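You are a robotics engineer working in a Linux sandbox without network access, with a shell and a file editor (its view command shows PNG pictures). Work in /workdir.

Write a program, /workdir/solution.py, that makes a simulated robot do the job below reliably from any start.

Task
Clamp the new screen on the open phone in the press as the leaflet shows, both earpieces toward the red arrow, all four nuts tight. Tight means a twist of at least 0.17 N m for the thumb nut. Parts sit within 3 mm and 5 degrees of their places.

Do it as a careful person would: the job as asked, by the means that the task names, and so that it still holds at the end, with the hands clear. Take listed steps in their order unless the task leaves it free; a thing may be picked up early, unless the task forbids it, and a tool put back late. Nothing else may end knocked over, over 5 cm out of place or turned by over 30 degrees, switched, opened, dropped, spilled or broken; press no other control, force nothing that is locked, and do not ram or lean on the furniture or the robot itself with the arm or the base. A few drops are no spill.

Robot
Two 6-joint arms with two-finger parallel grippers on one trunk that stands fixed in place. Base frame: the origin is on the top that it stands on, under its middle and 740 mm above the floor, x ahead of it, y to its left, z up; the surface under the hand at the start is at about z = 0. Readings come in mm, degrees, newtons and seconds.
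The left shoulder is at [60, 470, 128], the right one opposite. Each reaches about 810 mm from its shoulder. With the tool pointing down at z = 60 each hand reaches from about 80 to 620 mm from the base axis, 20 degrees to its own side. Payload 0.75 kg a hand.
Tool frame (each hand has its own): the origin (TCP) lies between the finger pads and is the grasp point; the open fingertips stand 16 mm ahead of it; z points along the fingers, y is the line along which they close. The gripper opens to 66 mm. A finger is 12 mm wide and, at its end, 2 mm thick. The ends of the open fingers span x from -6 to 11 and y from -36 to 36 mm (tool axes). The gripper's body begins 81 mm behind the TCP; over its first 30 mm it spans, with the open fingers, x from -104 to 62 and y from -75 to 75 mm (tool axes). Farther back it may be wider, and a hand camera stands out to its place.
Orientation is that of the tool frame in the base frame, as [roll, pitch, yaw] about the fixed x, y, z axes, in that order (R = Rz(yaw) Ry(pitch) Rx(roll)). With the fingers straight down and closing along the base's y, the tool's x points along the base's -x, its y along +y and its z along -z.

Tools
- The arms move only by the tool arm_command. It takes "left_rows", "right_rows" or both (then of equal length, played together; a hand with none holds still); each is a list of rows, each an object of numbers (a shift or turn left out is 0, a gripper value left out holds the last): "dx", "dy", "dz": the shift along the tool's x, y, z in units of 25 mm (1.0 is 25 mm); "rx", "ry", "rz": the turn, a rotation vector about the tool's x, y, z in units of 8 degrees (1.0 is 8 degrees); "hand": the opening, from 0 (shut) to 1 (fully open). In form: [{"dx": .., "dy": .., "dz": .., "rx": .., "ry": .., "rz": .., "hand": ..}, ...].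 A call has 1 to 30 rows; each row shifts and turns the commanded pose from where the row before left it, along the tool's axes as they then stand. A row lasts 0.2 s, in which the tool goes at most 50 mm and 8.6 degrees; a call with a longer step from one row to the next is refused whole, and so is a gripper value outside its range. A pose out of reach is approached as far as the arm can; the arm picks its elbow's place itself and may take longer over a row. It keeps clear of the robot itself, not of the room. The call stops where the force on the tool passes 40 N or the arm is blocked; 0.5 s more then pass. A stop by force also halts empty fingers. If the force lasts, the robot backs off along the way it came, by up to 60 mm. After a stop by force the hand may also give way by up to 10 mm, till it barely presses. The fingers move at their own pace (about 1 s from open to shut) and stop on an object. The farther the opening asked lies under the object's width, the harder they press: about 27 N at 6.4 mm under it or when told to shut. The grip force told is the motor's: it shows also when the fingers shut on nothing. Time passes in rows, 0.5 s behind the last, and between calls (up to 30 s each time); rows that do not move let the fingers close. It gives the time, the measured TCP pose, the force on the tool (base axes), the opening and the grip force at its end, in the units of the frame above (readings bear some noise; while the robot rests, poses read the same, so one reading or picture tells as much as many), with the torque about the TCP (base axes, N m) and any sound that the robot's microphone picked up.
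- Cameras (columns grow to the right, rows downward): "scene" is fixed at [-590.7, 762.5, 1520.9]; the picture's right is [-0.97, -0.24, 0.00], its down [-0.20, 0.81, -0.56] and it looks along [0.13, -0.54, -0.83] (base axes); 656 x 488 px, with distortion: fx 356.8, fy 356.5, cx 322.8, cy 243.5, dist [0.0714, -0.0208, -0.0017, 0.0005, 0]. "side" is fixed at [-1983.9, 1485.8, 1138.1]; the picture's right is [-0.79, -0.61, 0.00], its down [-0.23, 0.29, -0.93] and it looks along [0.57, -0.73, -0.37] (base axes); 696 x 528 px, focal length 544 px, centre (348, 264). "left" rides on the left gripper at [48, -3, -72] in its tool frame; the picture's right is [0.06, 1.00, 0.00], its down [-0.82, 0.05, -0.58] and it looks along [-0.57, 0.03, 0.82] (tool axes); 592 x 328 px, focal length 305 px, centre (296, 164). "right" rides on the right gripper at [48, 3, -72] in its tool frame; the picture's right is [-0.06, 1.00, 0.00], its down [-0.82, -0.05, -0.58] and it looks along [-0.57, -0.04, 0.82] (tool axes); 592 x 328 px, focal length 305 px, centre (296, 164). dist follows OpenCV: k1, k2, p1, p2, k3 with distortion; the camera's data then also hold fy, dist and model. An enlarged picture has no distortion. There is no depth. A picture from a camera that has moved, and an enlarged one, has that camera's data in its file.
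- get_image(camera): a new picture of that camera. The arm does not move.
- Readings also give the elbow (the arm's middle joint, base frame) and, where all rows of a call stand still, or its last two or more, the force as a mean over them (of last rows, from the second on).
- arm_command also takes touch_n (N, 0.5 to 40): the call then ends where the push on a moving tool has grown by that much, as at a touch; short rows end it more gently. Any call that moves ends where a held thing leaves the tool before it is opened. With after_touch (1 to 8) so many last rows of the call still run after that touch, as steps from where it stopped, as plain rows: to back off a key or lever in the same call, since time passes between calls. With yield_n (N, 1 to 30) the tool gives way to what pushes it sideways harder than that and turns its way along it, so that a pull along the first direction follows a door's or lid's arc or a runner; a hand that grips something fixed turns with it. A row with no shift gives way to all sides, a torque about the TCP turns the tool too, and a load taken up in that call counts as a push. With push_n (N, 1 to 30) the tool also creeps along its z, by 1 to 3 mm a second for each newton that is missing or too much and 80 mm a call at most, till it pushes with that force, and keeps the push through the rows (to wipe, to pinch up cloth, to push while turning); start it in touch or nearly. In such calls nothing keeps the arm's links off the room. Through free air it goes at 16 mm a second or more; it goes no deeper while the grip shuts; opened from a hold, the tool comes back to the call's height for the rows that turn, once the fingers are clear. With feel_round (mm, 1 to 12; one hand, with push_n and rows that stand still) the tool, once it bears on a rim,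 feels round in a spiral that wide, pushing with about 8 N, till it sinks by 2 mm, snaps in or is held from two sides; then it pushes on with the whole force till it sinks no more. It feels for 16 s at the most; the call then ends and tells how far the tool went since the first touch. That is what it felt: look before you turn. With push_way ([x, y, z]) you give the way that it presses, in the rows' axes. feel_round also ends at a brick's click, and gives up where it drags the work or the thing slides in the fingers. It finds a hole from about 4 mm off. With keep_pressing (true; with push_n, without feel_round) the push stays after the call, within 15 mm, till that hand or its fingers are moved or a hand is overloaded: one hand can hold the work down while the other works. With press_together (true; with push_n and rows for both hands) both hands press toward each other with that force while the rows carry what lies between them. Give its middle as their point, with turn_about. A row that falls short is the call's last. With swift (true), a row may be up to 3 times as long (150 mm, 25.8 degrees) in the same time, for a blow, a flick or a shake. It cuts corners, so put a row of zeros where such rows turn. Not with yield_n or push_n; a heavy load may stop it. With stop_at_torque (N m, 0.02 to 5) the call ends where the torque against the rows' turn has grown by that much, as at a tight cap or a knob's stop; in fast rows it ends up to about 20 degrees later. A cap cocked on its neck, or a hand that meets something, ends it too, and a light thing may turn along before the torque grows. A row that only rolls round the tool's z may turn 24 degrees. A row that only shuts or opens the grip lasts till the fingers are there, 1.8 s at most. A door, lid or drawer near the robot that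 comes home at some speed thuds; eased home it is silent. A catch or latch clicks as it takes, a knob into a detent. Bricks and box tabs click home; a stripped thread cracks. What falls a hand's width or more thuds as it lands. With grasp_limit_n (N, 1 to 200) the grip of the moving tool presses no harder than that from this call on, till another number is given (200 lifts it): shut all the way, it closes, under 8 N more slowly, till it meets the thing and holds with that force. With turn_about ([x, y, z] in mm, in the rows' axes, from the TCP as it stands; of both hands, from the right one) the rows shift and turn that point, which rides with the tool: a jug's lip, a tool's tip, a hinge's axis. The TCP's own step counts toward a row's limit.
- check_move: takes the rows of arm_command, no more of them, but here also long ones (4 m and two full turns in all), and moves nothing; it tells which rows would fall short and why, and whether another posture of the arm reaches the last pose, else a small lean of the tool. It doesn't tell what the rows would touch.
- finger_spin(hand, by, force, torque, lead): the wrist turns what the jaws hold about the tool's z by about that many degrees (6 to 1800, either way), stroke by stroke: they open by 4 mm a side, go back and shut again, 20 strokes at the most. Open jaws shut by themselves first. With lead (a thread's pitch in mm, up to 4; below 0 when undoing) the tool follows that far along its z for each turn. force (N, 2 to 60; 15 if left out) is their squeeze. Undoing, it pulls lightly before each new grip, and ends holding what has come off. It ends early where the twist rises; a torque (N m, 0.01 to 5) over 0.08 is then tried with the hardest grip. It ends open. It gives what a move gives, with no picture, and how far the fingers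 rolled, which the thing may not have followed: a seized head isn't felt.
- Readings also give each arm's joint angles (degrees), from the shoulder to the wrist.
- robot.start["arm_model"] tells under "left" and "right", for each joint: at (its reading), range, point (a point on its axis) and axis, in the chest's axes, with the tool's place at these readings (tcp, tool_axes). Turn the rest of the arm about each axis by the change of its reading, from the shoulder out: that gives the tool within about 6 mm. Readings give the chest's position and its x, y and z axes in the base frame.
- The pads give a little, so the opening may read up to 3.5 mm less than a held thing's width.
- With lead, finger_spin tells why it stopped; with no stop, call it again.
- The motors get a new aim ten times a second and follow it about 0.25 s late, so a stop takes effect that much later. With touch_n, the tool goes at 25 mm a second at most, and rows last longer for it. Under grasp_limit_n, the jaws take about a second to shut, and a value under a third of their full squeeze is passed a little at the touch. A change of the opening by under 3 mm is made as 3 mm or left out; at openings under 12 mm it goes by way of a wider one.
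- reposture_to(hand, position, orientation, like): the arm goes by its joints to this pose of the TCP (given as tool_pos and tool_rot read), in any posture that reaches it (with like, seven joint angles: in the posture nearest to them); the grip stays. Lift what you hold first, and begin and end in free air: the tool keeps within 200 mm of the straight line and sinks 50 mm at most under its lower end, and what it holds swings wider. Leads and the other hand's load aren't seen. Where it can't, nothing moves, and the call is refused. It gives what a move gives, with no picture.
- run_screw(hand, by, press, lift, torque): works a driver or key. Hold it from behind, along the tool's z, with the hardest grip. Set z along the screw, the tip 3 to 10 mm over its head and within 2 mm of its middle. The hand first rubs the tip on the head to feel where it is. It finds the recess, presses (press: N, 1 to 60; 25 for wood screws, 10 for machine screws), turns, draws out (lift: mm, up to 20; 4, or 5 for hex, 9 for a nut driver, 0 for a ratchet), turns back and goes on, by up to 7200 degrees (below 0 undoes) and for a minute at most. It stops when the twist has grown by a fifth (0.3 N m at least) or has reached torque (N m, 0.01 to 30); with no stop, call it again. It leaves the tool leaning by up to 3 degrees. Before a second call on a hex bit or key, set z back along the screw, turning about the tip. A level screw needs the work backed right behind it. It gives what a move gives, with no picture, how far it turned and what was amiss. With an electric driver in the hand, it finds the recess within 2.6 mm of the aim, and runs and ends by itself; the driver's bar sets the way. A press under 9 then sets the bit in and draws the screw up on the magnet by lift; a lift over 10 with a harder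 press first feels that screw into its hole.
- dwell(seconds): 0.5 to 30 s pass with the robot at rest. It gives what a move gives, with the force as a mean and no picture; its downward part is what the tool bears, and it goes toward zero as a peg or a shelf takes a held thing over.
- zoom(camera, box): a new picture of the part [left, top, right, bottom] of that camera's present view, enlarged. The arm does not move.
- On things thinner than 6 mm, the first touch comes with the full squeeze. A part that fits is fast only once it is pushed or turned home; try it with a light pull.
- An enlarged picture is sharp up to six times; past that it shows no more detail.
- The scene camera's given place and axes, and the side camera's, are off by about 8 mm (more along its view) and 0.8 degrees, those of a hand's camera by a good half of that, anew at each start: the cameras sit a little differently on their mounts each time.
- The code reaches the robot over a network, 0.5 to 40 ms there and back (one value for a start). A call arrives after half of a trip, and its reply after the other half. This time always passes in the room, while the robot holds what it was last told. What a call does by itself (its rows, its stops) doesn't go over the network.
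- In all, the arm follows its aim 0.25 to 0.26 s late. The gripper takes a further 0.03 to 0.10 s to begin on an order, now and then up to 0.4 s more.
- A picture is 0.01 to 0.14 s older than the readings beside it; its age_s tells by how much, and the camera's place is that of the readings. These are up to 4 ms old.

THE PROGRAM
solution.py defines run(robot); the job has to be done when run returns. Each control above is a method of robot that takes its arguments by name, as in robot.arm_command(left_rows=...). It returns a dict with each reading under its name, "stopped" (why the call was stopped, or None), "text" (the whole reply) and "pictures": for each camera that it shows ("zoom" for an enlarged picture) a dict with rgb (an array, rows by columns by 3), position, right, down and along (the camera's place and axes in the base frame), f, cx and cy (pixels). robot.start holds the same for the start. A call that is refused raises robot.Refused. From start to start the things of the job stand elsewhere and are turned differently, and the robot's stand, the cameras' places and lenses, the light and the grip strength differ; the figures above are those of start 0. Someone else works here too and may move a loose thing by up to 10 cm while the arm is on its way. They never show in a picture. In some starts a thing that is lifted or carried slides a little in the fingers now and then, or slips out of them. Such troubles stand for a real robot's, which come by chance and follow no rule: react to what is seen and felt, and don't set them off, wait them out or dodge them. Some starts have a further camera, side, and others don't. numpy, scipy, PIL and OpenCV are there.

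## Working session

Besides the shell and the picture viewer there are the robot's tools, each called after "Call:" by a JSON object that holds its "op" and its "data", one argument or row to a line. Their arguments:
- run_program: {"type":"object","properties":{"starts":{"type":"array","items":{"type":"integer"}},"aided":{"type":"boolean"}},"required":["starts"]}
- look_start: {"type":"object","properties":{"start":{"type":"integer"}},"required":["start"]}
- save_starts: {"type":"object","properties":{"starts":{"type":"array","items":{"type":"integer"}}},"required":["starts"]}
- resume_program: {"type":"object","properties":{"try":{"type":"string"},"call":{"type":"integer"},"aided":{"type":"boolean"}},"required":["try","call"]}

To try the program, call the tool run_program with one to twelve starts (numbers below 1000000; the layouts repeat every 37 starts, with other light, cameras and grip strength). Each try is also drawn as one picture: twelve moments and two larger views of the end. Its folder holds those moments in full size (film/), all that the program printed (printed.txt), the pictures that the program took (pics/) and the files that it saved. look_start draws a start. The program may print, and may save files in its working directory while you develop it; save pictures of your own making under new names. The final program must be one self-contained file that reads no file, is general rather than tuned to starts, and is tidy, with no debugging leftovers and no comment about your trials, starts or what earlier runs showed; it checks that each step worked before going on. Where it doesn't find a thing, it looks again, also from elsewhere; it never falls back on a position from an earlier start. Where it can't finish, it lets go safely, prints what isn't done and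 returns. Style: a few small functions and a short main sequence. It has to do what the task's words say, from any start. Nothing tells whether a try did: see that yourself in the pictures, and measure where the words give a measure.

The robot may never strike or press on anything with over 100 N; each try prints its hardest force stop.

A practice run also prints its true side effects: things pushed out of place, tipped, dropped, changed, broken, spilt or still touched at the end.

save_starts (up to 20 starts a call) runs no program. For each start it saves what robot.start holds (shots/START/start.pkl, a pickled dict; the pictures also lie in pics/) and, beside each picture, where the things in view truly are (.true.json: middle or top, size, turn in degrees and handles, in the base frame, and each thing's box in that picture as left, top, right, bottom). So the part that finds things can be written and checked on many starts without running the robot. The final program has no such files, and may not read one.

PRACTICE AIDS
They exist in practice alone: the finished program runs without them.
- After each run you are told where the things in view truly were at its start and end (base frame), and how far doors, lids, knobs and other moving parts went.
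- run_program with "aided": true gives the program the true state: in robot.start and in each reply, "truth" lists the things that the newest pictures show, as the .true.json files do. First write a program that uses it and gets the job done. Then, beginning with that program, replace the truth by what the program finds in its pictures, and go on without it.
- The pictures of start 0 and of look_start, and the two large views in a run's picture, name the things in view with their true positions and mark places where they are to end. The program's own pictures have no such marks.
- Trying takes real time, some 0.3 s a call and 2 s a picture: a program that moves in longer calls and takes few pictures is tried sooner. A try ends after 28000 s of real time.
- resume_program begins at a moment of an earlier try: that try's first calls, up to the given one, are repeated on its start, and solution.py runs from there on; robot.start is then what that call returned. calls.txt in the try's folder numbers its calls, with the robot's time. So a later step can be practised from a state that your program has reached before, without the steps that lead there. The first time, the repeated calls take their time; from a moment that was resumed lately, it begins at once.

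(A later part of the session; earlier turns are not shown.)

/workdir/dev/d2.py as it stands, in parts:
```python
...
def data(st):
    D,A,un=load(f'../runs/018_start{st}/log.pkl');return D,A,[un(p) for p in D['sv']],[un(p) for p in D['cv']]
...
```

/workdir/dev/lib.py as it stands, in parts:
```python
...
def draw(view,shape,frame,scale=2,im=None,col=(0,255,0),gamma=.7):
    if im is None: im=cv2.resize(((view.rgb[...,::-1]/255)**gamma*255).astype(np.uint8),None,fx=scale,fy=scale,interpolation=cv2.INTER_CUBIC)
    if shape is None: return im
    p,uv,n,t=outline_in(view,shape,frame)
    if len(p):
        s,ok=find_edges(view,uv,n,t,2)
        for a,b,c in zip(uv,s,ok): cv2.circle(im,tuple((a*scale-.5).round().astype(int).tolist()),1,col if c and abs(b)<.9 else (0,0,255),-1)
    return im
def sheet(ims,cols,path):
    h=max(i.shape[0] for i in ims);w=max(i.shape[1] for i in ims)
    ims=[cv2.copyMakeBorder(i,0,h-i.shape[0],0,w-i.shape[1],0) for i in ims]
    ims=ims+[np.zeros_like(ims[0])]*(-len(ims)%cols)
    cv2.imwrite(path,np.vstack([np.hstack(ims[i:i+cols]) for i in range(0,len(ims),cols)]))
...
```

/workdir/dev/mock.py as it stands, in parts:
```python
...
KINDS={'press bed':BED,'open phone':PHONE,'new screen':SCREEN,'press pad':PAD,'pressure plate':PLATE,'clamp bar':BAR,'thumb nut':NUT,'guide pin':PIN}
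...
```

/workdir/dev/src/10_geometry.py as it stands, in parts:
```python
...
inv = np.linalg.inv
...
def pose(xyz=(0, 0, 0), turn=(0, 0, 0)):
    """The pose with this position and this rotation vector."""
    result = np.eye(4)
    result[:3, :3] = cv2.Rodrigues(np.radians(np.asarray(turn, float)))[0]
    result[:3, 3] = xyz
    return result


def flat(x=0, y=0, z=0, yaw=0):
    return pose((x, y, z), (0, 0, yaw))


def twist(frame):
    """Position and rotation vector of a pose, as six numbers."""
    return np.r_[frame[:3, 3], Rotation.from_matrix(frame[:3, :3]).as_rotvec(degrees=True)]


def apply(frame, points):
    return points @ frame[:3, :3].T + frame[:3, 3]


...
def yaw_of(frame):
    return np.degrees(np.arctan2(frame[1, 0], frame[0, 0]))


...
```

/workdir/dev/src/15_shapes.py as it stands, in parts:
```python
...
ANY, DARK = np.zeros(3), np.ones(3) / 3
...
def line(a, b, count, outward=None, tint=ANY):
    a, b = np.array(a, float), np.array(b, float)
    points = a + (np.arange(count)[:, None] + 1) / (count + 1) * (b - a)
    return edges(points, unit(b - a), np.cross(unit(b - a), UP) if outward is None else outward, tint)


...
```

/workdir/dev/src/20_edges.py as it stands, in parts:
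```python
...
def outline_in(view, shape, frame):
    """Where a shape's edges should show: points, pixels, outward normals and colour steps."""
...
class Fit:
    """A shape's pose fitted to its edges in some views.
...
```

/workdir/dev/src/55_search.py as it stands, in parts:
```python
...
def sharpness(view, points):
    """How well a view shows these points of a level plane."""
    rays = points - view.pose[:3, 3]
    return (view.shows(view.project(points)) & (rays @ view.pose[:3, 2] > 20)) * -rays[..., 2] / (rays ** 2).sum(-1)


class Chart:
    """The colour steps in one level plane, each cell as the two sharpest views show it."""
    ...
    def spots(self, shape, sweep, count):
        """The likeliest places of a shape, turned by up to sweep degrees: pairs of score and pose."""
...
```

```bash
cd /workdir/dev; cat src/60_bench.py src/70_handling.py; cat e7.py e8.py e9.py
```

```text
# ---------------------------------------------------------------- planning

CRUISE = 100  # nothing that travels hangs lower than this
PITCHES = (0, -8, 8, -16, 16, -24, 24, -32, 32, -45, 45, -55, 55)


def grip_of(kind, pitch, bite, shift=0):
    """The tool's pose in the frame of a thing that it grips."""
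    middle = 0 if kind is NUT and not pitch else PAD_MIDDLE
    return flat(shift, 0, -kind.hold) @ DOWN @ pose(turn=(0, pitch, 0)) @ flat(-middle, 0, bite - TIP)


class Bench:
    """The arms and all that stands around them."""

    def __init__(self, robot):
        self.robot = robot
        self.arms = [Arm(robot, side) for side in ('right', 'left')]
        self.things, self.press = [], None
        self.fixtures = [Thing(TABLE, flat()), post(0, 0, 52, 50), post(0, 0, 36, 100), post(0, 0, 26, 600)]
        for arm in self.arms:
            x, y, _ = arm.links.shoulder
            self.fixtures += [post(x, y, 112, 20), post(x, y, 80, 170)]
            arm.home = flat(x + 260, y, 230) @ DOWN

    def obstacles(self, but=None):
        return [thing for thing in self.fixtures + self.things if thing is not but and not any(thing is arm.load for arm in self.arms)]

    def strain(self, arm, tools):
        """How awkward poses are for an arm (infinite out of reach)."""
        q = arm.joints_for(tools)
        tilt = np.degrees(np.arccos(np.clip(-tools[..., 2, 2], -1, 1)))
        cost = tilt / 8 + abs(q[..., 5]) / 90 + np.maximum(50 - q[..., 2], 0) / 12
        return np.where(arm.reaches(tools), cost, np.inf)

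    def best_pose(self, arm, tools, lift, opening, obstacles):
        """Cost and index of the best among poses that the hand comes down to from lift mm above."""
        costs = np.maximum(self.strain(arm, tools), self.strain(arm, raised(tools, lift)))
        points, best = hand_points(opening), (np.inf, 0)
        for index in np.argsort(costs):
            if costs[index] >= best[0]:
                break
            hand = apply(tools[index], points)
            if clearance(hand, obstacles) > .7:
                best = min(best, (costs[index] + max(7 - clearance(hand + 6 * UP, obstacles), 0) / 2, index))
        return best

    def plan(self, thing, targets, lift, arms=None, pitches=PITCHES):
        """The best arm, grip, opening and target to carry a thing with, or None."""
        kind, best = thing.kind, (np.inf, None)
        obstacles, width = self.obstacles(thing), kind.size[1]
        turns = np.array([turn @ flat(yaw=yaw) for turn in kind.turns[:1 if len(kind.turns) < 3 else None] for yaw in (0, 180)][:None]) if len(kind.turns) < 3 else kind.turns
        shifts = (0, 12, -12) if kind.size[0] > 50 else (0,)
        for arm, pitch, shift, shallow, gap in itertools.product(arms or self.arms, pitches, shifts, (0, 1.5, 3, 5, 8, 11), (6, 3.5)):
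            cost = abs(shift) / 5 + shallow / 3 + (6 - gap) / 3
            if cost + abs(pitch) / 8 >= best[0] or shallow > kind.bite + 1:
                continue
            opening = min(width + 2 * gap, FULL_OPENING)
            for grips in ([turns] if len(kind.turns) > 1 else turns[:, None]):
                grip = grip_of(kind, pitch, kind.bite - shallow, shift)
                take, i = self.best_pose(arm, thing.pose @ grips @ grip, 15, opening, obstacles)
                if cost + take >= best[0]:
                    continue
                places = (targets[:, None] @ grips).reshape(-1, 4, 4)
                put, j = self.best_pose(arm, places @ grip, lift, width + 6, obstacles)
                if cost + take + put < best[0]:
                    best = cost + take + put, (arm, grips[i] @ grip, opening, places[j] @ inv(grips[i]))
        return best[1]

    # ------------------------------------------------------------ moving about

    def outline(self, arm, opening=None):
        """Points of the hand and its load, in the tool's frame."""
        points = hand_points(max(opening or 0, arm.opening))
        return np.vstack([points, Thing(arm.load.kind, arm.hold).points()]) if arm.load else points

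    def travel(self, arm, goal, opening=None):
        """Go up, across and down to a pose; the other arm makes room first."""
        for other in self.arms:
            if other is not arm and apart(other.tool, other.home) > 30:
                self.cross(other, other.home)
        self.cross(arm, goal, opening)

    def cross(self, arm, goal, opening=None):
        points, tall = self.outline(arm, opening), [thing for thing in self.obstacles() if thing.points()[:, 2].max() > CRUISE - 10]
        start, end = (arm.leaned(raised(tool, max(CRUISE - apply(tool, points)[:, 2].min(), 0))) for tool in (arm.tool, goal))
        if start[2, 3] > arm.tool[2, 3] + 3:
            arm.glide(start, 20)
        hubs = [pose(arm.links.shoulder * [1, .55, 0] + [190, 0, max(tool[2, 3], 160)] - tool[:3, 3]) @ tool for tool in (start, end)]
        courses = [sum((arm.course(a, b) for a, b in zip(stops, stops[1:])), [])
                   for stops in ([start, end], [start, hubs[0], end], [start, hubs[1], end], [start, *hubs, end])]
        rooms = [min(clearance(apply(arm.tool_at(q), points), tall) for q in course) for course in courses[:1]]
        if rooms[0] < 15:
            rooms += [min(clearance(apply(arm.tool_at(q), points), tall) for q in course) - 3 for course in courses[1:]]
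            log('   rooms', np.array(rooms))
        if not (arm.follow(courses[np.argmax(rooms)], opening) and (end is goal or arm.glide(goal, 15))):
            raise Trouble('the %s arm was stopped on its way' % arm.side)

    def vantages(self, arm, point, distance=190):
        cases = itertools.product(range(-150, 151, 30), (0, -15, 15, -30), (0,))
        tools = np.array([vantage(arm, point, bearing(arm, point) + yaw, pitch, roll, distance) for yaw, pitch, roll in cases])
        points, obstacles = self.outline(arm, FULL_OPENING), self.obstacles()
        return np.array([tool for tool in tools[arm.reaches(tools)] if clearance(apply(tool, points), obstacles) > 10])


# ---------------------------------------------------------------- taking things up and setting them down

PADS = flat(PAD_MIDDLE, 0, 10)  # a held thing pivots about this point of the tool
NUDGES = [(0, 0), (0, 0), (.8, 0), (-.8, 0), (0, .8), (0, -.8), (1.2, 1.2), (-1.2, -1.2)]


def refit(bench, thing, views, doubt):
    """Correct a thing's pose by these views; False if they do not show it there."""
    for view in views:
        view.blockers = [other for other in bench.obstacles(thing) if other.kind is not TABLE and other.distance(thing.points()).min() < 60]
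    fit = Fit(thing.kind.shape, thing.pose, views, doubt)
    log('  refit', thing.kind.name, twist(inv(thing.pose) @ fit.pose), 'z', fit.pose[2, 3].round(1), round(fit.match, 2), int(fit.count))
    DATA.append(('refit', thing.kind.name, thing.pose, fit.pose, doubt, [pack(view) for view in views], [(o.kind.name, o.kind.size, o.kind.radius, o.pose) for o in views[0].blockers]))
    if fit.match > .55 and fit.count > 20:
        thing.pose = fit.pose
    return thing.pose is fit.pose


def refit_hold(bench, arm):
    """Correct where the load sits in the fingers; returns how far it has pivoted."""
    kind, shape = arm.load.kind, arm.load.kind.shape
    if abs(arm.opening - kind.size[1]) > 4.5:
        raise Trouble('the %s is no longer in the fingers' % kind.name)
    if kind in (BED, PAD):
        shape = slab_shape(8, RED if kind is BED else GREEN, (kind.size[1] + arm.opening) / 2 + .2)
    held = Thing(kind, arm.tool @ arm.hold)
    view = arm.close_up(held.points(6))
    view.blockers = [other for other in bench.obstacles() if other.kind is not TABLE and other.distance(held.points()).min() < 20]
    fit = Fit(placed(shape, inv(PADS) @ arm.hold), view.tool @ PADS, [view], (2.5, .6, 1.5, 1, 5, 8 if kind is NUT else 1.5))
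    change = inv(view.tool @ PADS) @ fit.pose
    log('  hold', twist(change), round(fit.match, 2), int(fit.count), 'opening', arm.opening)
    DATA.append(('hold', kind.name, held.pose, fit.pose @ inv(PADS) @ arm.hold, None, [pack(view)], [(o.kind.name, o.kind.size, o.kind.radius, o.pose) for o in view.blockers]))
    if fit.match < .55 or fit.count < 14:
        return 0
    arm.hold = PADS @ change @ inv(PADS) @ arm.hold
    return twist(change)[4]


def look_over(bench, arm, thing, tool):
    """A close view of a thing, from near a pose of the tool."""
    vantages = bench.vantages(arm, thing.pose[:3, 3])
    if not len(vantages):
        raise Trouble('the %s cannot be looked at' % thing.kind.name)
    bench.travel(arm, vantages[(abs(arm.joints_for(vantages) - arm.joints_for(tool)) @ [1, 1, 1, 1, 1, .5]).argmin()], FULL_OPENING)
    return arm.close_up(thing.points(16))


def pick_up(bench, arm, thing, grip, opening, view):
    kind = thing.kind
    bench.travel(arm, arm.leaned(raised(thing.pose @ grip, 32)), opening)
    if not refit(bench, thing, [view, arm.close_up(thing.points(8))], (1.5, 1.5, 1.5, 1.5, 1.5, 5 if kind is NUT else 1.5)):
        raise Trouble('the %s is not where it was' % kind.name)
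    tool = thing.pose @ grip
    arm.hover(raised(tool, kind.hold + kind.bite + 3), .9)
    arm.sink(tool, 9)
    arm.set_fingers(0)
    log('  shut', arm.opening, arm.tool[:3, 3] - tool[:3, 3])
    slip = twist(inv(arm.tool) @ tool) * [1, 0, 1, 0, 1, 0]
    arm.load, arm.hold = thing, pose(slip[:3], slip[3:]) @ inv(grip)
    arm.rise(15)


def lower_into(bench, arm, target, gates):
    """Bring the load down to its place.  gates: how high above that its underside enters something narrow."""
    foot = -arm.load.kind.size[2] * UP
    bench.travel(arm, arm.leaned(raised(target @ inv(arm.hold), gates[0] + 12)))
    shift = np.zeros(3)
    for nudge in NUDGES:
        refit_hold(bench, arm)
        goal = pose(shift + [*nudge, 0]) @ target @ inv(arm.hold)
        arm.hover(raised(goal, gates[0] + 2.5), .45, apply(arm.hold, foot))
        for gate in gates:
            sunk = arm.sink(raised(goal, max(gate - 5, 0)))
            if arm.load.kind is NUT: return
            pivot = refit_hold(bench, arm)
            log('  gate', gate, sunk, apply(inv(target) @ arm.tool @ arm.hold, foot) - foot)
            if not sunk or abs(pivot) > 2.5:
                break
        else:
            arm.sink(raised(goal, -1))
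            return
        if arm.load.kind.size[0] > 100 and abs(pivot) > 2.5 and gate != gates[0]:
            shift = shift - np.sign(pivot) * 1.5 * unit(arm.tool[:3, 0] * [1, 1, 0])
        arm.rise(goal[2, 3] + gates[0] + 9 - arm.tool[2, 3])
    raise Trouble('the %s does not go into its place' % arm.load.kind.name)


def let_go(arm):
    thing = arm.load
    thing.pose, arm.load = arm.tool @ arm.hold, None
    arm.set_fingers(thing.kind.size[1] + 7)

KINDS={'press bed':BED,'open phone':PHONE,'new screen':SCREEN,'press pad':PAD,'pressure plate':PLATE,'clamp bar':BAR,'thumb nut':NUT,'guide pin':PIN}
def truth_pose(t):
    y=t['yaw']+(90 if t['name']=='clamp bar' else 180)
    return pose(t['centre'])@flat(yaw=y)@pose(turn=(t['tilt'],0,0))@flat(z=t['size'][2]/2)
def setup(robot):
    T=robot.start['truth'];c=np.array([t for t in T if t['name']=='new screen'][0]['centre'])*[1,1,0]+[-43,-219,18]
    b=Bench(robot);press=flat(*c,90);F={};sv=[];cv=[]
    for a in b.arms:a.sync();a.glide(a.home)
    for a,sg in zip(b.arms,(-1,1)):
        vs=[];p=np.array([270,-270 if sg<0 else 190,240])
        for yaw in (150,90,30,-30,-90,-150):
            a.glide(flat(*p,bearing(a,p)-sg*yaw)@DOWN);vs.append(a.picture())
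        sv+=vs
        for g in calibration_poses(a,press)[::-sg]:
            a.glide(g);v=a.picture();vs.append(v);cv.append(v)
        F[a]=sight_fingers(vs);log('fingers',F[a] is not None,a.reply['clock'])
        a.glide(raised(a.tool,30));a.glide(a.home)
    for n in range(2):
        S={a:[s for v in cv if v.arm is a for s in [sight_press(v,press)] if s] for a in b.arms};log([len(s) for s in S.values()])
        press=b.press=calibrate(press,S,F)
        for v in cv:v.place()
    off=press[:3,3]-c;log(twist(press),c)
    b.fixtures+=[Thing(PRESS,press),Thing(RACK,press@flat(-225,-110,-4)),Thing(TRAY,press@flat(255,-40,-12))]+[Thing(STUD,press@flat(*at,STUD_HEIGHT)) for at in STUDS]
    L=[t for t in T if t['name']=='leaflet'][0]['centre'];b.fixtures.append(Thing(LEAFLET,flat(*L,-90)@pose(turn=(54,0,0))))
    b.things=[Thing(KINDS[t['name']],pose(off)@truth_pose(t)) for t in T if t['name'] in KINDS and t['name']!='guide pin']
    b.things+=[Thing(PIN,press@flat(-169-38*i,-132,30)) for i in range(4)]
    b.dump=lambda:pickle.dump(dict(start={k:(v if k!='pictures' else {c:{x:y for x,y in p.items() if x!='rgb'} for c,p in v.items()}) for k,v in robot.start.items()},sv=[pack(v) for v in sv],cv=[pack(v) for v in cv],data=DATA,press=press,
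        cal={a.side:(a.offsets,a.mount,a.base) for a in b.arms}),open('log.pkl','wb'))
    return b
def carry(b,kind,targets,gates,pitches=PITCHES):
    for thing in [t for t in b.things if t.kind is kind and not t.seated and lean_of(t.pose)<20]:
        P=b.plan(thing,targets,gates[0]+10,pitches=pitches)
        if P:break
    else: raise Trouble('no plan '+kind.name)
    arm=P[0];log('PICK',kind.name,arm.side,arm.reply['clock']);v=look_over(b,arm,thing,thing.pose@P[1])
    if not refit(b,thing,[v],(5,5,3,2,2,10 if kind is NUT else 3)): b.things.remove(thing);raise Trouble('not seen')
    P=b.plan(thing,targets,gates[0]+10,[arm],pitches)
    if not P: raise Trouble('no plan 2')
    arm,grip,opening,target=P;log('  grip',twist(grip@DOWN),opening,arm.joints_for(thing.pose@grip).round(),arm.joints_for(target@grip).round())
    pick_up(b,arm,thing,grip,opening,v);lower_into(b,arm,target,gates)
    if kind is NUT:
        ends=0
        for n in range(7):
            R=b.robot.finger_spin(hand=arm.side,by=720,torque=.28,lead=1);arm.read(R);log('  SPIN',R['stopped'],tail(R),(inv(target)@arm.tool@arm.hold)[:3,3],R['clock'])
            arm.sync();t=Thing(NUT,arm.tool@arm.hold);arm.load=None;b.things.remove(thing);refit(b,t,[arm.close_up(t.points(6))],(2,2,3,3,3,15));b.things.append(thing);arm.load=thing
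            ends+='tight' in tail(R) or 'twist' in tail(R)
            if ends>1:break
    let_go(arm);arm.rise(12);arm.glide(arm.leaned(raised(arm.tool,40)),15,66);thing.seated=True;guess=thing.pose
    ok=refit(b,thing,[arm.close_up(thing.points(10))],(1.5,1.5,2,2,2,15 if kind is NUT else 1.5));log('DONE',kind.name,ok,twist(inv(target)@thing.pose),arm.reply['clock'])
    if not ok:thing.pose=target
    return target
def run(robot):
    b=setup(robot)
    try: job(b)
    except Exception as e:
        import traceback;log(traceback.format_exc())
    b.dump()
def tryit(b,*a):
    for n in range(2):
        try: return carry(b,*a)
        except Trouble as e:
            log('TROUBLE',e)
            for arm in b.arms:
                if arm.load: raise
def job(b):
    for at in HOLES: tryit(b,PIN,np.array([b.press@flat(*at,32)]),[12])
    z=0
    for k in(BED,PHONE,SCREEN,PAD,PLATE):
        gates=[STUD_HEIGHT-z,32-z];z+=k.size[2];tryit(b,k,np.array([b.press@flat(z=z)]),gates)
    for x in(38.3,-38.3): tryit(b,BAR,np.array([b.press@flat(x,0,z+10,90)]),[STUD_HEIGHT-z])
    T=[b.press@flat(*at,z+24) for at in STUDS]
    for n in range(4):
        t=tryit(b,NUT,np.array(T),[STUD_HEIGHT-z-10],(0,))
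        if t is not None:T=[u for u in T if apart(u,t)>5]
    for arm in b.arms:b.cross(arm,arm.home)
def tz(arm): return -arm.reply[arm.side+'_ft_torque'][2]
def screw(b,arm,target,rate):
    def cmd(rows,**k): arm.read(b.robot.arm_command(**{arm.side+'_rows':rows},**k))
    def state(tag): log('  ',tag,'q6 %.0f'%arm.q[5],'tq',tz(arm),'pos',(inv(target)@arm.tool@flat(z=5.4))[:3,3],'op',arm.opening,'F',arm.reply[arm.side+'_contact_force'],arm.reply['clock'],(arm.reply['stopped'] or '')[:110])
    hi=arm.links.limits[1][5]-10;lo=arm.links.limits[0][5]+10;total=0;seat=raised(target@inv(arm.hold),0);state('start')
    def place(depth,q6):
        q=arm.joints_for(raised(seat,depth));q[5]=q6;return q
    def regrip(depth,back):
        cmd([dict(hand=.5)]);q=place(depth,arm.q[5]);arm.jump(arm.aim_for(q,np.sign(q-arm.q)*(abs(q-arm.q)>.1)))
        n=int(np.ceil(back/23.9));cmd([dict(rz=-back/n/8)]*n);cmd([dict(hand=0)]);state('regrip')
    for n in range(9):
        q0=arm.q[5];span=hi-q0;k=int(np.ceil(span/rate));cmd([dict(rz=span/k/8)]*k,stop_at_torque=.1);total+=arm.q[5]-q0;state('stroke %.0f'%total)
        if arm.reply['stopped']:break
        regrip(max(4.5-total/360,0),30*int((arm.q[5]-lo)/30))
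    regrip(0,30*int((arm.q[5]-lo)/30))
    for n in range(30):
        cmd([dict(rz=.75)]);state('creep')
        if tz(arm)>.42:break
    regrip(0,30)
    for n in range(5):
        cmd([dict(rz=.25)]);state('again')
        if tz(arm)>.42:break
    cmd([dict(hand=.5)]);arm.sync()
def run(robot):
    b=resumed(robot)
    b.things=[Thing(NUT,flat(x,y,14,a)) for x,y,a in((262,-169,114),(352,-112,-114),(163,-237,12),(186,-378,79))]
    b.fixtures+=[Thing(PLATE,b.press@flat(z=34))]+[Thing(BAR,b.press@flat(x,0,44,90)) for x in(38.3,-38.3)]
    T=[b.press@flat(*at,58) for at in STUDS]
    try:
      for thing,rate in zip(list(b.things),(23.9,23.9,12,12)):
        P=b.plan(thing,np.array(T),18,pitches=(0,))
        if not P:log('no plan');continue
        arm=P[0];v=look_over(b,arm,thing,thing.pose@P[1]);refit(b,thing,[v],(5,5,3,2,2,10));arm,grip,opening,target=b.plan(thing,np.array(T),18,[arm],(0,))
        T=[u for u in T if apart(u,target)>5];pick_up(b,arm,thing,grip,opening,v);lower_into(b,arm,target,[8.4]);screw(b,arm,target,rate)
        thing.pose=target;arm.load=None;arm.rise(12);arm.glide(arm.leaned(raised(arm.tool,40)),15,66);refit(b,thing,[arm.close_up(thing.points(10))],(1,1,3,1,1,15));log('DONE',twist(inv(target)@thing.pose))
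    except Exception as e:
        import traceback;log(traceback.format_exc())
    b.dump()

def run(robot):
    T=list(robot.start['truth']);c=np.array([t for t in T if t['name']=='new screen'][0]['centre'])*[1,1,0]+[-41,-219,18]
    b=Bench(robot);press=flat(*c,90);F={};sv=[];cv=[]
    def pic(a):
        a.rest();r=robot.get_image(camera=a.side)
        for t in r['truth']:
            if not any(t['name']==u['name'] and t['centre']==u['centre'] for u in T):T.append(t)
        return View(a,r['pictures'][a.side])
    for a in b.arms:a.sync();a.glide(a.home)
    for a,sg in zip(b.arms,(-1,1)):
        vs=[];p=np.array([270,-270 if sg<0 else 170,240])
        for yaw in (150,90,30,-30,-90,-150):
            a.glide(flat(*p,bearing(a,p)-sg*yaw)@DOWN);vs.append(pic(a))
        sv+=vs
        for g in calibration_poses(a,press)[::-sg]:
            a.glide(g);v=pic(a);vs.append(v);cv.append(v)
        F[a]=sight_fingers(vs);log('fingers',F[a] is not None,a.reply['clock'])
        a.glide(raised(a.tool,30));a.glide(a.home)
    for n in range(2):
        S={a:[s for v in cv if v.arm is a for s in [sight_press(v,press)] if s] for a in b.arms};log([len(s) for s in S.values()])
        try: press=calibrate(press,S,F)
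        except Exception as e: log('ERR',e)
        for v in cv:v.place()
    pickle.dump(dict(start={k:(v if k!='pictures' else {c:{x:y for x,y in p.items() if x!='rgb'} for c,p in v.items()}) for k,v in robot.start.items()},sv=[pack(v) for v in sv],cv=[pack(v) for v in cv],truth=T,press=press,
        cal={a.side:(a.offsets,a.mount,a.base) for a in b.arms}),open('log.pkl','wb'))
```

```bash
cd /workdir/dev; cat lib.py mock.py mk.py d1.py d2.py d3.py mkres.py; ls ../runs | tail -30; ls ../runs/018_start0; ls ../start0/pics ../shots 2>/dev/null | head -40
```

```text
import glob,pickle,os,sys,time
_d=os.path.dirname(os.path.abspath(__file__))
for _f in sorted(glob.glob(_d+'/src/*.py')): exec(compile(open(_f).read(),_f,'exec'))
np.set_printoptions(precision=2,suppress=True,linewidth=200)
def draw(view,shape,frame,scale=2,im=None,col=(0,255,0),gamma=.7):
    if im is None: im=cv2.resize(((view.rgb[...,::-1]/255)**gamma*255).astype(np.uint8),None,fx=scale,fy=scale,interpolation=cv2.INTER_CUBIC)
    if shape is None: return im
    p,uv,n,t=outline_in(view,shape,frame)
    if len(p):
        s,ok=find_edges(view,uv,n,t,2)
        for a,b,c in zip(uv,s,ok): cv2.circle(im,tuple((a*scale-.5).round().astype(int).tolist()),1,col if c and abs(b)<.9 else (0,0,255),-1)
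    return im
def sheet(ims,cols,path):
    h=max(i.shape[0] for i in ims);w=max(i.shape[1] for i in ims)
    ims=[cv2.copyMakeBorder(i,0,h-i.shape[0],0,w-i.shape[1],0) for i in ims]
    ims=ims+[np.zeros_like(ims[0])]*(-len(ims)%cols)
    cv2.imwrite(path,np.vstack([np.hstack(ims[i:i+cols]) for i in range(0,len(ims),cols)]))
def rd(r,h):
    t=np.eye(4);t[:3,3]=r[h+'_tool_pos'];t[:3,:3]=Rotation.from_euler('xyz',r[h+'_tool_rot'],degrees=True).as_matrix();return t
class FakeRobot:
    def __init__(s,start): s.start=start
def load(path):
    D=pickle.load(open(path,'rb'));r=FakeRobot(D['start']);A={}
    for s in('left','right'):
        a=A[s]=Arm(r,s)
        if 'cal' in D: a.offsets,a.mount,b=D['cal'][s];a.base=pose(b) if len(b)==3 else b
    def un(p,at=None):
        if p is None:return None
        a=A[p['side']];a.q=p['q'];a.opening=p['opening'];v=View(a,p)
        return v if at is None else View(a,p,FINEST_SCALE*norm(at-v.pose[:3,3])/p['f'])
    return D,A,un
from lib import *
import json
class Mock:
    def __init__(s,start):
        s.start=start;s.r=dict(start);s.P={h:rd(start,h) for h in('left','right')};s.r['stopped']=None;s.r['text']='';s.r['clock']=0
    def rep(s):
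        for h,P in s.P.items(): s.r[h+'_tool_pos']=P[:3,3];s.r[h+'_tool_rot']=Rotation.from_matrix(P[:3,:3]).as_euler('xyz',degrees=True)
        return dict(s.r)
    def arm_command(s,**k):
        for h in s.P:
            for r in k.get(h+'_rows',[]):
                s.P[h]=s.P[h]@pose([r.get(a,0)*25 for a in('dx','dy','dz')],[r.get(a,0)*8 for a in('rx','ry','rz')]);s.r['clock']+=.2
                if 'hand' in r:s.r[h+'_opening']=r['hand']*66
        s.r['clock']+=.5;return s.rep()
    def reposture_to(s,hand,position,orientation,like):
        s.P[hand]=pose(position,Rotation.from_euler('xyz',orientation,degrees=True).as_rotvec(degrees=True));return s.rep()
KINDS={'press bed':BED,'open phone':PHONE,'new screen':SCREEN,'press pad':PAD,'pressure plate':PLATE,'clamp bar':BAR,'thumb nut':NUT,'guide pin':PIN}
def truth_pose(t):
    y=t['yaw']+(90 if t['name']=='clamp bar' else 0)
    return pose(t['centre'])@flat(yaw=y)@pose(turn=(t['tilt'],0,0))@flat(z=t['size'][2]/2)
def truths(s):
    out=[]
    for f in glob.glob(f'/workdir/shots/{s}/pics/*.true.json'):
        T=json.load(open(f));T=T if isinstance(T,list) else T.get('things',T)
        for t in T:
            if not any(t['name']==u['name'] and t['centre']==u['centre'] for u in out):out.append(t)
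    return out
def bench(s):
    st=pickle.load(open(f'/workdir/shots/{s}/start.pkl','rb'));b=Bench(Mock(st));T=truths(s)
    c=np.array([t for t in T if t['name']=='new screen'][0]['centre'])*[1,1,0]+[-42,-219,18];press=b.press=flat(*c,90)
    b.fixtures+=[Thing(PRESS,press),Thing(RACK,press@flat(-225,-110,-4)),Thing(TRAY,press@flat(255,-40,-12))]+[Thing(STUD,press@flat(*at,STUD_HEIGHT)) for at in STUDS]
    L=[t for t in T if t['name']=='leaflet'][0]['centre'];b.fixtures.append(Thing(LEAFLET,flat(*L,-90)@pose(turn=(54,0,0))))
    b.things=[Thing(KINDS[t['name']],truth_pose(t)) for t in T if t['name'] in KINDS and t['name']!='guide pin']
    b.things+=[Thing(PIN,press@flat(-169-38*i,-132,30)) for i in range(4)]
    return b
def log(*a):print(*a)
import lib;lib.log=log
if __name__=='__main__':
  for s in map(int,sys.argv[1:]):
    b=bench(s);print('==',s,b.press[:2,3]);of=lambda k:[t for t in b.things if t.kind is k and not t.seated];todo=[(PIN,b.press@flat(*at,32),22,PITCHES) for at in HOLES];z=0
    for k in(BED,PHONE,SCREEN,PAD,PLATE):todo.append((k,b.press@flat(z=z+k.size[2]),STUD_HEIGHT-z+8,PITCHES));z+=k.size[2]
    todo+=[(BAR,b.press@flat(x,0,45,90),25,PITCHES) for x in(38.3,-38.3)]+[(NUT,b.press@flat(*at,59),15,(0,)) for at in STUDS];out=[]
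    for k,tg,lift,ps in todo:
        if not of(k):continue
        t=of(k)[0];t0=time.time();P=b.plan(t,tg[None],lift,pitches=ps);dt=time.time()-t0
        if P:
            arm,g,o,T=P;d=twist(inv(DOWN)@inv(flat(yaw=yaw_of(g@DOWN)))@g);out.append(f'{k.name[-5:]}:{arm.side[0]} p{d[4]:.0f} o{o:.0f} z{g[2,3]:.1f} {dt:.1f}s')
            V=b.vantages(arm,t.pose[:3,3]);b.travel(arm,raised(t.pose@g,20),o);arm.load=t;arm.hold=inv(g);b.travel(arm,arm.leaned(raised(T@g,lift)));arm.load=None
            if len(V)<6:out.append(f'V{len(V)}')
        else: out.append(f'{k.name[-5:]}:NONE{t.pose[:3,3].round()} {dt:.1f}s')
        t.pose=tg;t.seated=True
    print(' | '.join(out))
# dry run of the experiment against the kinematic mock, with vision stubbed out
from mock import *
import lib
src=open('../solution.py').read();G={};exec(compile(src,'solution','exec'),G);G['log']=lambda *a:print(*a) if str(a[0]).startswith(('PICK','DONE','TROUB','Trace')) else None
st=pickle.load(open(f'/workdir/shots/{sys.argv[1]}/start.pkl','rb'));st['truth']=truths(int(sys.argv[1]))
class M(Mock):
    Refused=KeyError
    def dwell(s,seconds):return s.rep()
    def get_image(s,camera):return dict(pictures=st['pictures'])
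    def zoom(s,camera,box):return dict(pictures=dict(zoom=st['pictures'][camera]))
    def finger_spin(s,**k):return dict(s.rep(),text='twist')
G['sight_press']=lambda *a:None;G['calibrate']=lambda p,*a:p;G['refit']=lambda *a:True;rh=G['refit_hold']
def hold(b,a):a.opening=a.load.kind.size[1];h=a.hold;rh(b,a);a.hold=h;return 0
G['refit_hold']=hold;G['Arm'].aim_for=lambda s,q,w:q
G['run'](M(st));os.remove('log.pkl')
from lib import *
def mosaic(views,z=8,s=2.):
    x,y=np.meshgrid(np.arange(660,-40,-s),np.arange(470,-600,-s),indexing='ij');P=np.stack([x,y,0*x+z],-1);best=np.zeros(x.shape);out=np.zeros(x.shape+(3,),np.float32)
    for v in views:
        uv=v.project(P);d=P-v.pose[:3,3];r=norm(d,axis=-1);w=v.shows(uv)*((d@v.pose[:3,2])>10)*(-d[...,2]/r)/r;m=w>best;best[m]=w[m];out[m]=sample(v.rgb,uv)[m]
    return ((out[...,::-1]/255)**.7*255).astype(np.uint8)
if __name__=='__main__':
    ims=[]
    for st in (0,1,2,3,5,7,9,10,11,13,15,17):
        D,A,un=load(f'../runs/018_start{st}/log.pkl');im=mosaic([un(p) for p in D['sv']],s=2.2).copy();cv2.putText(im,str(st),(5,20),0,.7,(0,0,255),2);ims.append(im)
    sheet(ims,4,'../pics/a.png')
from lib import *
from mock import KINDS,truth_pose
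def data(st):
    D,A,un=load(f'../runs/018_start{st}/log.pkl');return D,A,[un(p) for p in D['sv']],[un(p) for p in D['cv']]
if __name__=='__main__':
  for st in map(int,sys.argv[1:]):
    D,A,V,C=data(st);t0=time.time();ch={};P=D['press'];T=[(KINDS[t['name']],truth_pose(t)) for t in D['truth'] if t['name'] in KINDS]+[(PRESS,P),(RACK,P@flat(-225,-110)),(TRAY,P@flat(255,-40))];out=[]
    for k,h,sw,n in((PRESS,18,360,1),(TRAY,10,180,1),(RACK,10,180,1),(BED,18,180,1),(PAD,18,180,1),(PHONE,18,360,1),(SCREEN,18,360,1),(PLATE,10,180,5),(BAR,10,180,2),(NUT,10,1,6)):
        if h not in ch:ch[h]=Chart(V,h)
        S=ch[h].spots(k.shape,sw,n+1)
        out.append(k.name[-5:]+' '+' '.join('%.0f%s'%(s*100,'*' if any(kk is k and apart(p,q)<14 for kk,q in T) else '') for s,p in S))
    print(st,' | '.join(out),'%.1fs'%(time.time()-t0))
from d2 import *
for st in map(int,sys.argv[1:]):
    D,A,V,C=data(st);P=D['press'];t0=time.time();out=[]
    for a in A.values():a.offsets,a.mount,a.base=np.zeros(6),a.stated_mount,np.eye(4)
    for v in V:
        v.place();S=Chart([v],18).spots(press_shape,360,2);r=''
        for s,p in S:
            for q in(p,p@flat(yaw=180)):
                f,_=sight(press_shape,q,v,(12,12,8,3,3,3))
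                if f.match>.7 and f.count>60: r+='%.0f:%.2f/%d/%.0fmm/%.0f '%(s*100,f.match,f.count,apart(q,P),yaw_of(inv(P)@f.pose))
        out.append(r)
    print(st,'|'.join(out),'%.0fs'%(time.time()-t0))
# usage: mkres.py RUN exp.py  -> writes res.py: state of that run + experiment
import sys,pickle,numpy as np
D=pickle.load(open(f'../runs/{sys.argv[1]}/log.pkl','rb'))
def plain(x):
    if isinstance(x,np.ndarray):return x.tolist()
    if isinstance(x,dict):return {k:plain(v) for k,v in x.items()}
    if isinstance(x,(list,tuple)):return [plain(v) for v in x]
    return x.item() if isinstance(x,np.generic) else x
st=plain({k:v for k,v in D['start'].items() if k not in('text',)})
open('res.py','w').write(f'\nSTATE={dict(start=st,cal=plain(D["cal"]),press=plain(D["press"]))!r}\n'+open('e7.py').read()+'''
def resumed(robot):
    class R:
        start=STATE['start'];Refused=robot.Refused
        def __getattr__(s,n):return getattr(robot,n)
    for p in R.start['pictures'].values():p['rgb']=np.zeros((328,592,3),np.uint8)
    b=Bench(R());now=robot.dwell(seconds=.5);press=b.press=np.array(STATE['press'])
    for a in b.arms:
        a.offsets,a.mount,a.base=map(np.array,STATE['cal'][a.side]);a.read(now);a.sync()
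    b.fixtures+=[Thing(PRESS,press),Thing(RACK,press@flat(-225,-110,-4)),Thing(TRAY,press@flat(255,-40,-12))]+[Thing(STUD,press@flat(*at,STUD_HEIGHT)) for at in STUDS]
    b.dump=lambda:pickle.dump(dict(start=STATE['start'],data=DATA,press=press,cal={a.side:(a.offsets,a.mount,a.base) for a in b.arms}),open('log.pkl','wb'))
    return b
'''+open(sys.argv[2]).read())
print(D['start']['arm_model']['right']['range'],D['press'][:3,3])
012_start3
013_start3
013_start4
014_start18
014_start2
014_start6
015_start3
015_start4
015_start6
016_start12
016_start14
016_start16
016_start18
016_start19
016_start4
016_start6
016_start8
017_start12
018_start0
018_start1
018_start10
018_start11
018_start13
018_start15
018_start17
018_start2
018_start3
018_start5
018_start7
018_start9
calls.txt
film
film.png
log.pkl
out.txt
pics
printed.txt
solution.py
../shots:
0
1
10
11
12
13
14
15
16
17
18
19
2
3
4
5
6
7
8
9

../start0/pics:
000_left.json
000_left.png
000_right.json
000_right.png
000_scene.json
000_scene.png
000_side.json
000_side.png
```

View /workdir/start0/pics/000_scene.png

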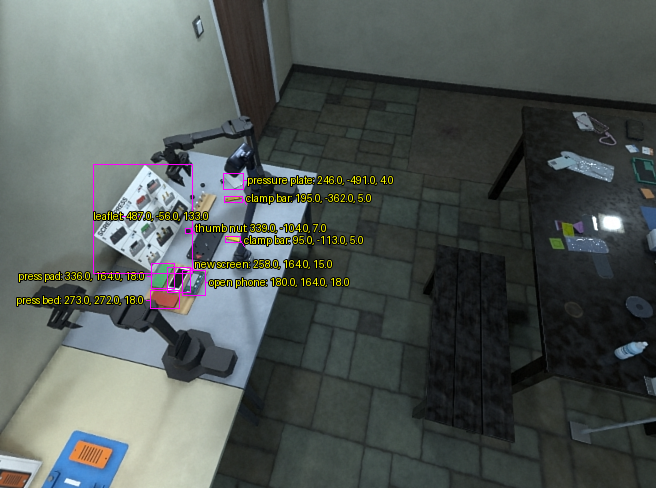

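View /workdir/start0/pics/000_right.png

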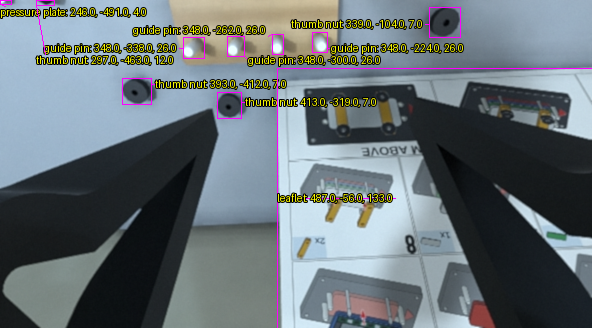

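```bash
cd /workdir/dev; python d1.py; python - <<'E'
from d2 import *
for st in (0,1,2,3,5,7,9,10,11,13,15,17):
    D,A,V,C=data(st);P=D['press']
    o=[]
    for t in D['truth']:
        if t['name'] in('leaflet',):o.append((t['name'],apply(inv(P),np.array(t['centre'],float)).round(),t['size'],t['yaw'],t['tilt']))
    print(st,P[:2,3].round(),round(yaw_of(P),1),o, sorted(set(t['name'] for t in D['truth'])-set(KINDS)))
E
```

```text
0 [217. -55.] 90.1 [('leaflet', array([  -2., -270.,  115.]), [420.0, 193.0, 265.0], -90.0, 0)] ['leaflet']
1 [367.  44.] 90.6 [('leaflet', array([   7., -261.,  115.]), [420.0, 193.0, 265.0], -90.0, 0)] ['leaflet']
2 [368. -53.] 90.7 [('leaflet', array([  -6., -269.,  115.]), [420.0, 193.0, 265.0], -90.0, 0)] ['leaflet']
3 [369.  44.] 90.0 [('leaflet', array([  22., -264.,  115.]), [420.0, 193.0, 265.0], -90.0, 0)] ['leaflet']
5 [220. -56.] 89.7 [('leaflet', array([   2., -267.,  115.]), [420.0, 193.0, 265.0], -90.0, 0)] ['leaflet']
7 [368.  40.] 89.1 [('leaflet', array([ -66., -251.,  115.]), [420.0, 193.0, 265.0], -89.0, 0)] ['leaflet']
9 [215.  -5.] 90.1 [('leaflet', array([ -25., -267.,  115.]), [420.0, 193.0, 265.0], -90.0, 0)] ['leaflet']
10 [271. -54.] 90.5 [('leaflet', array([  -4., -266.,  115.]), [420.0, 193.0, 265.0], -90.0, 0)] ['leaflet']
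11 [211. -56.] 89.9 [('leaflet', array([   1., -276.,  115.]), [420.0, 193.0, 265.0], -90.0, 0)] ['leaflet']
13 [369. -59.] 89.6 [('leaflet', array([ -15., -261.,  115.]), [420.0, 193.0, 265.0], -89.0, 0)] ['leaflet']
15 [171. -56.] 89.8 [('leaflet', array([   1., -266.,  115.]), [420.0, 193.0, 265.0], -90.0, 0)] ['leaflet']
17 [214.  41.] 89.7 [('leaflet', array([   4., -273.,  115.]), [420.0, 193.0, 265.0], -90.0, 0)] ['leaflet']
```

View /workdir/pics/a.png

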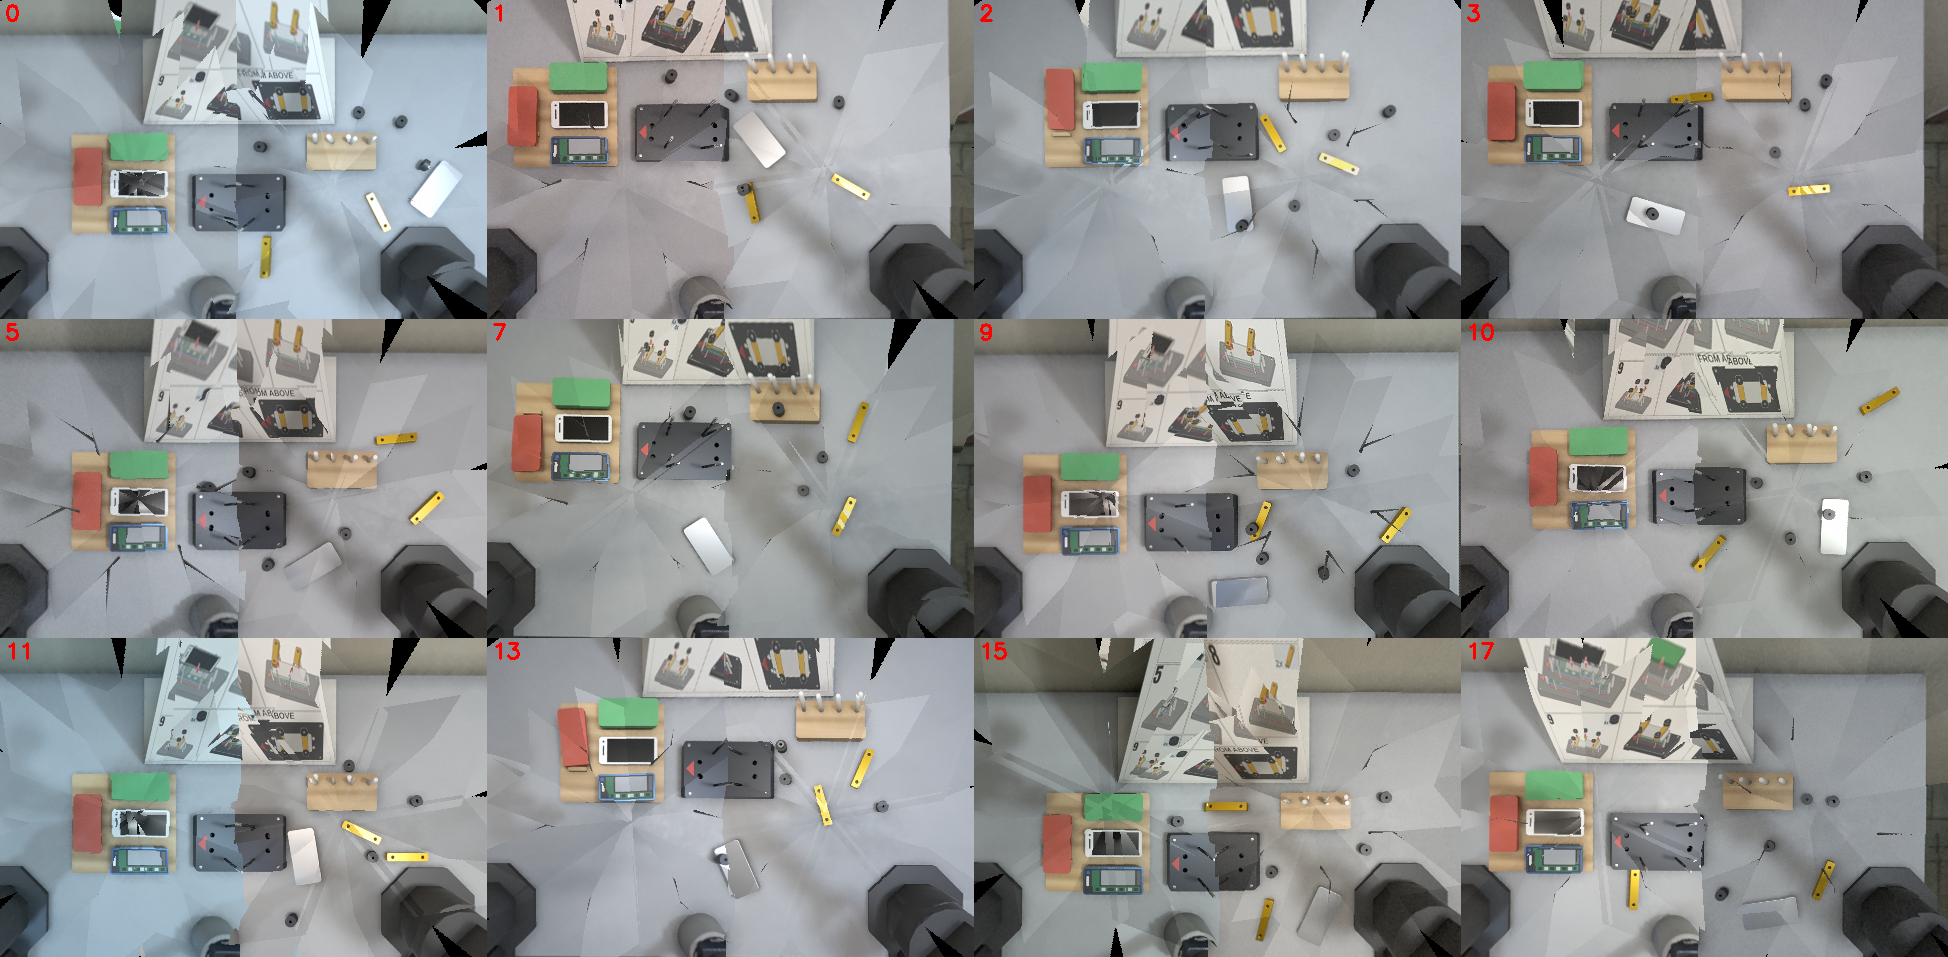

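```bash
cd /workdir/dev; cat > d4.py <<'E'
from d2 import *
def best_views(views,point,n=3):
    s=np.array([sharpness(v,point[None])[0] for v in views]);return [views[i] for i in np.argsort(-s)[:n] if s[i]>0]
SL=pose(turn=(54,0,0))
def leaf_shape(eye): return np.vstack([line((-210,0,0),(210,0,0),80,tint=-DARK)]+[line((s*210,0,0),apply(SL,np.array([s*210,120,0])),30,np.array([s,0,0.]),ANY) for s in(1,-1)])
def leaf_foot(eye): return np.vstack([line((-210,0,0),(210,0,0),50,tint=-DARK)]+[line((s*210,0,0),(s*210,30,0),12,np.array([s,0,0.]),-DARK) for s in(1,-1)])
if __name__=='__main__':
  ims=[]
  for st in map(int,sys.argv[1:]):
    D,A,V,C=data(st);P=D['press'];t0=time.time();ch=Chart(V,8);o=[]
    L=[t for t in D['truth'] if t['name']=='leaflet'][0];Lp=flat(*L['centre'][:2],0,L['yaw'])@flat(0,-96.5,0)
    for s,p in ch.spots(leaf_foot,360,3):
        f=Fit(leaf_shape,p,V,(10,4,3,.3,.3,2));o.append('%.0f %.2f/%d %s'%(s*100,f.match,f.count,twist(inv(Lp)@f.pose)[[0,1,2,5]].round()))
    print(st,' | '.join(o),'%.1f'%(time.time()-t0))
    if len(ims)<4:
        f=Fit(leaf_shape,Lp,V,(10,4,3,.3,.3,2));ims+=[draw(v,leaf_shape,f.pose,1) for v in V if len(outline_in(v,leaf_shape,f.pose)[0])>20][:4]
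  sheet(ims,3,'../pics/a.png')
E
python d4.py 0 1 2 3 5 7 9 10 11 13 15 17
```

```text
0 85 0.87/456 [-1. -2.  6.  0.] | 65 0.61/346 [38. -1.  6.  0.] | 64 0.65/81 [ 588. -152.    7.   90.] 1.6
1 82 0.88/242 [-2. -2.  8.  1.] | 68 0.62/141 [ 278. -571.    8.    1.] | 65 0.76/166 [ 604. -188.    3.   91.] 1.2
2 82 0.95/240 [-5. -2.  8.  1.] | 69 0.73/85 [ 587. -325.    7.   91.] | 68 0.47/118 [ 156. -580.    8.    1.] 1.2
3 79 0.92/232 [-1.  1.  6.  0.] | 67 0.66/134 [ 614. -193.    6.   90.] | 66 0.61/156 [ 285. -574.    9.    0.] 1.2
5 84 0.79/388 [ 1. -0.  8. -0.] | 66 0.61/80 [ 587. -170.    7.   90.] | 65 0.66/77 [587. -31.   8.  90.] 1.2
7 79 0.84/239 [ 6. -3.  8. -1.] | 67 0.53/110 [-261. -556.    8.   -2.] | 65 0.54/111 [-263. -556.    8.   -2.] 1.5
9 84 0.91/435 [-1. -4.  8.  1.] | 73 0.65/94 [564. -18.   9.  90.] | 71 0.71/105 [ 565. -114.    8.   90.] 1.5
10 87 0.89/387 [-3.  2.  7.  1.] | 70 0.79/99 [ 363.  202.    8. -179.] | 67 0.64/79 [ 587. -207.    7.   91.] 1.5
11 86 0.88/435 [ 1. -7.  8. -0.] | 65 0.63/92 [ 588. -177.    7.   90.] | 65 0.65/80 [587. -24.   8.  90.] 1.5
13 82 0.94/239 [ 4. -2.  9. -1.] | 67 0.63/83 [ 565. -339.    6.   89.] | 67 0.57/135 [-305. -571.    5.   -1.] 1.4
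15 78 0.83/435 [ 0.  2.  9. -0.] | 70 0.61/86 [584. -17.   8.  90.] | 69 0.64/87 [ 586. -120.    7.   90.] 1.4
17 78 0.78/362 [ 2. -4.  7. -0.] | 72 0.58/137 [597. -31.   5.  90.] | 68 0.66/154 [597. -56.   5.  89.] 1.5
```

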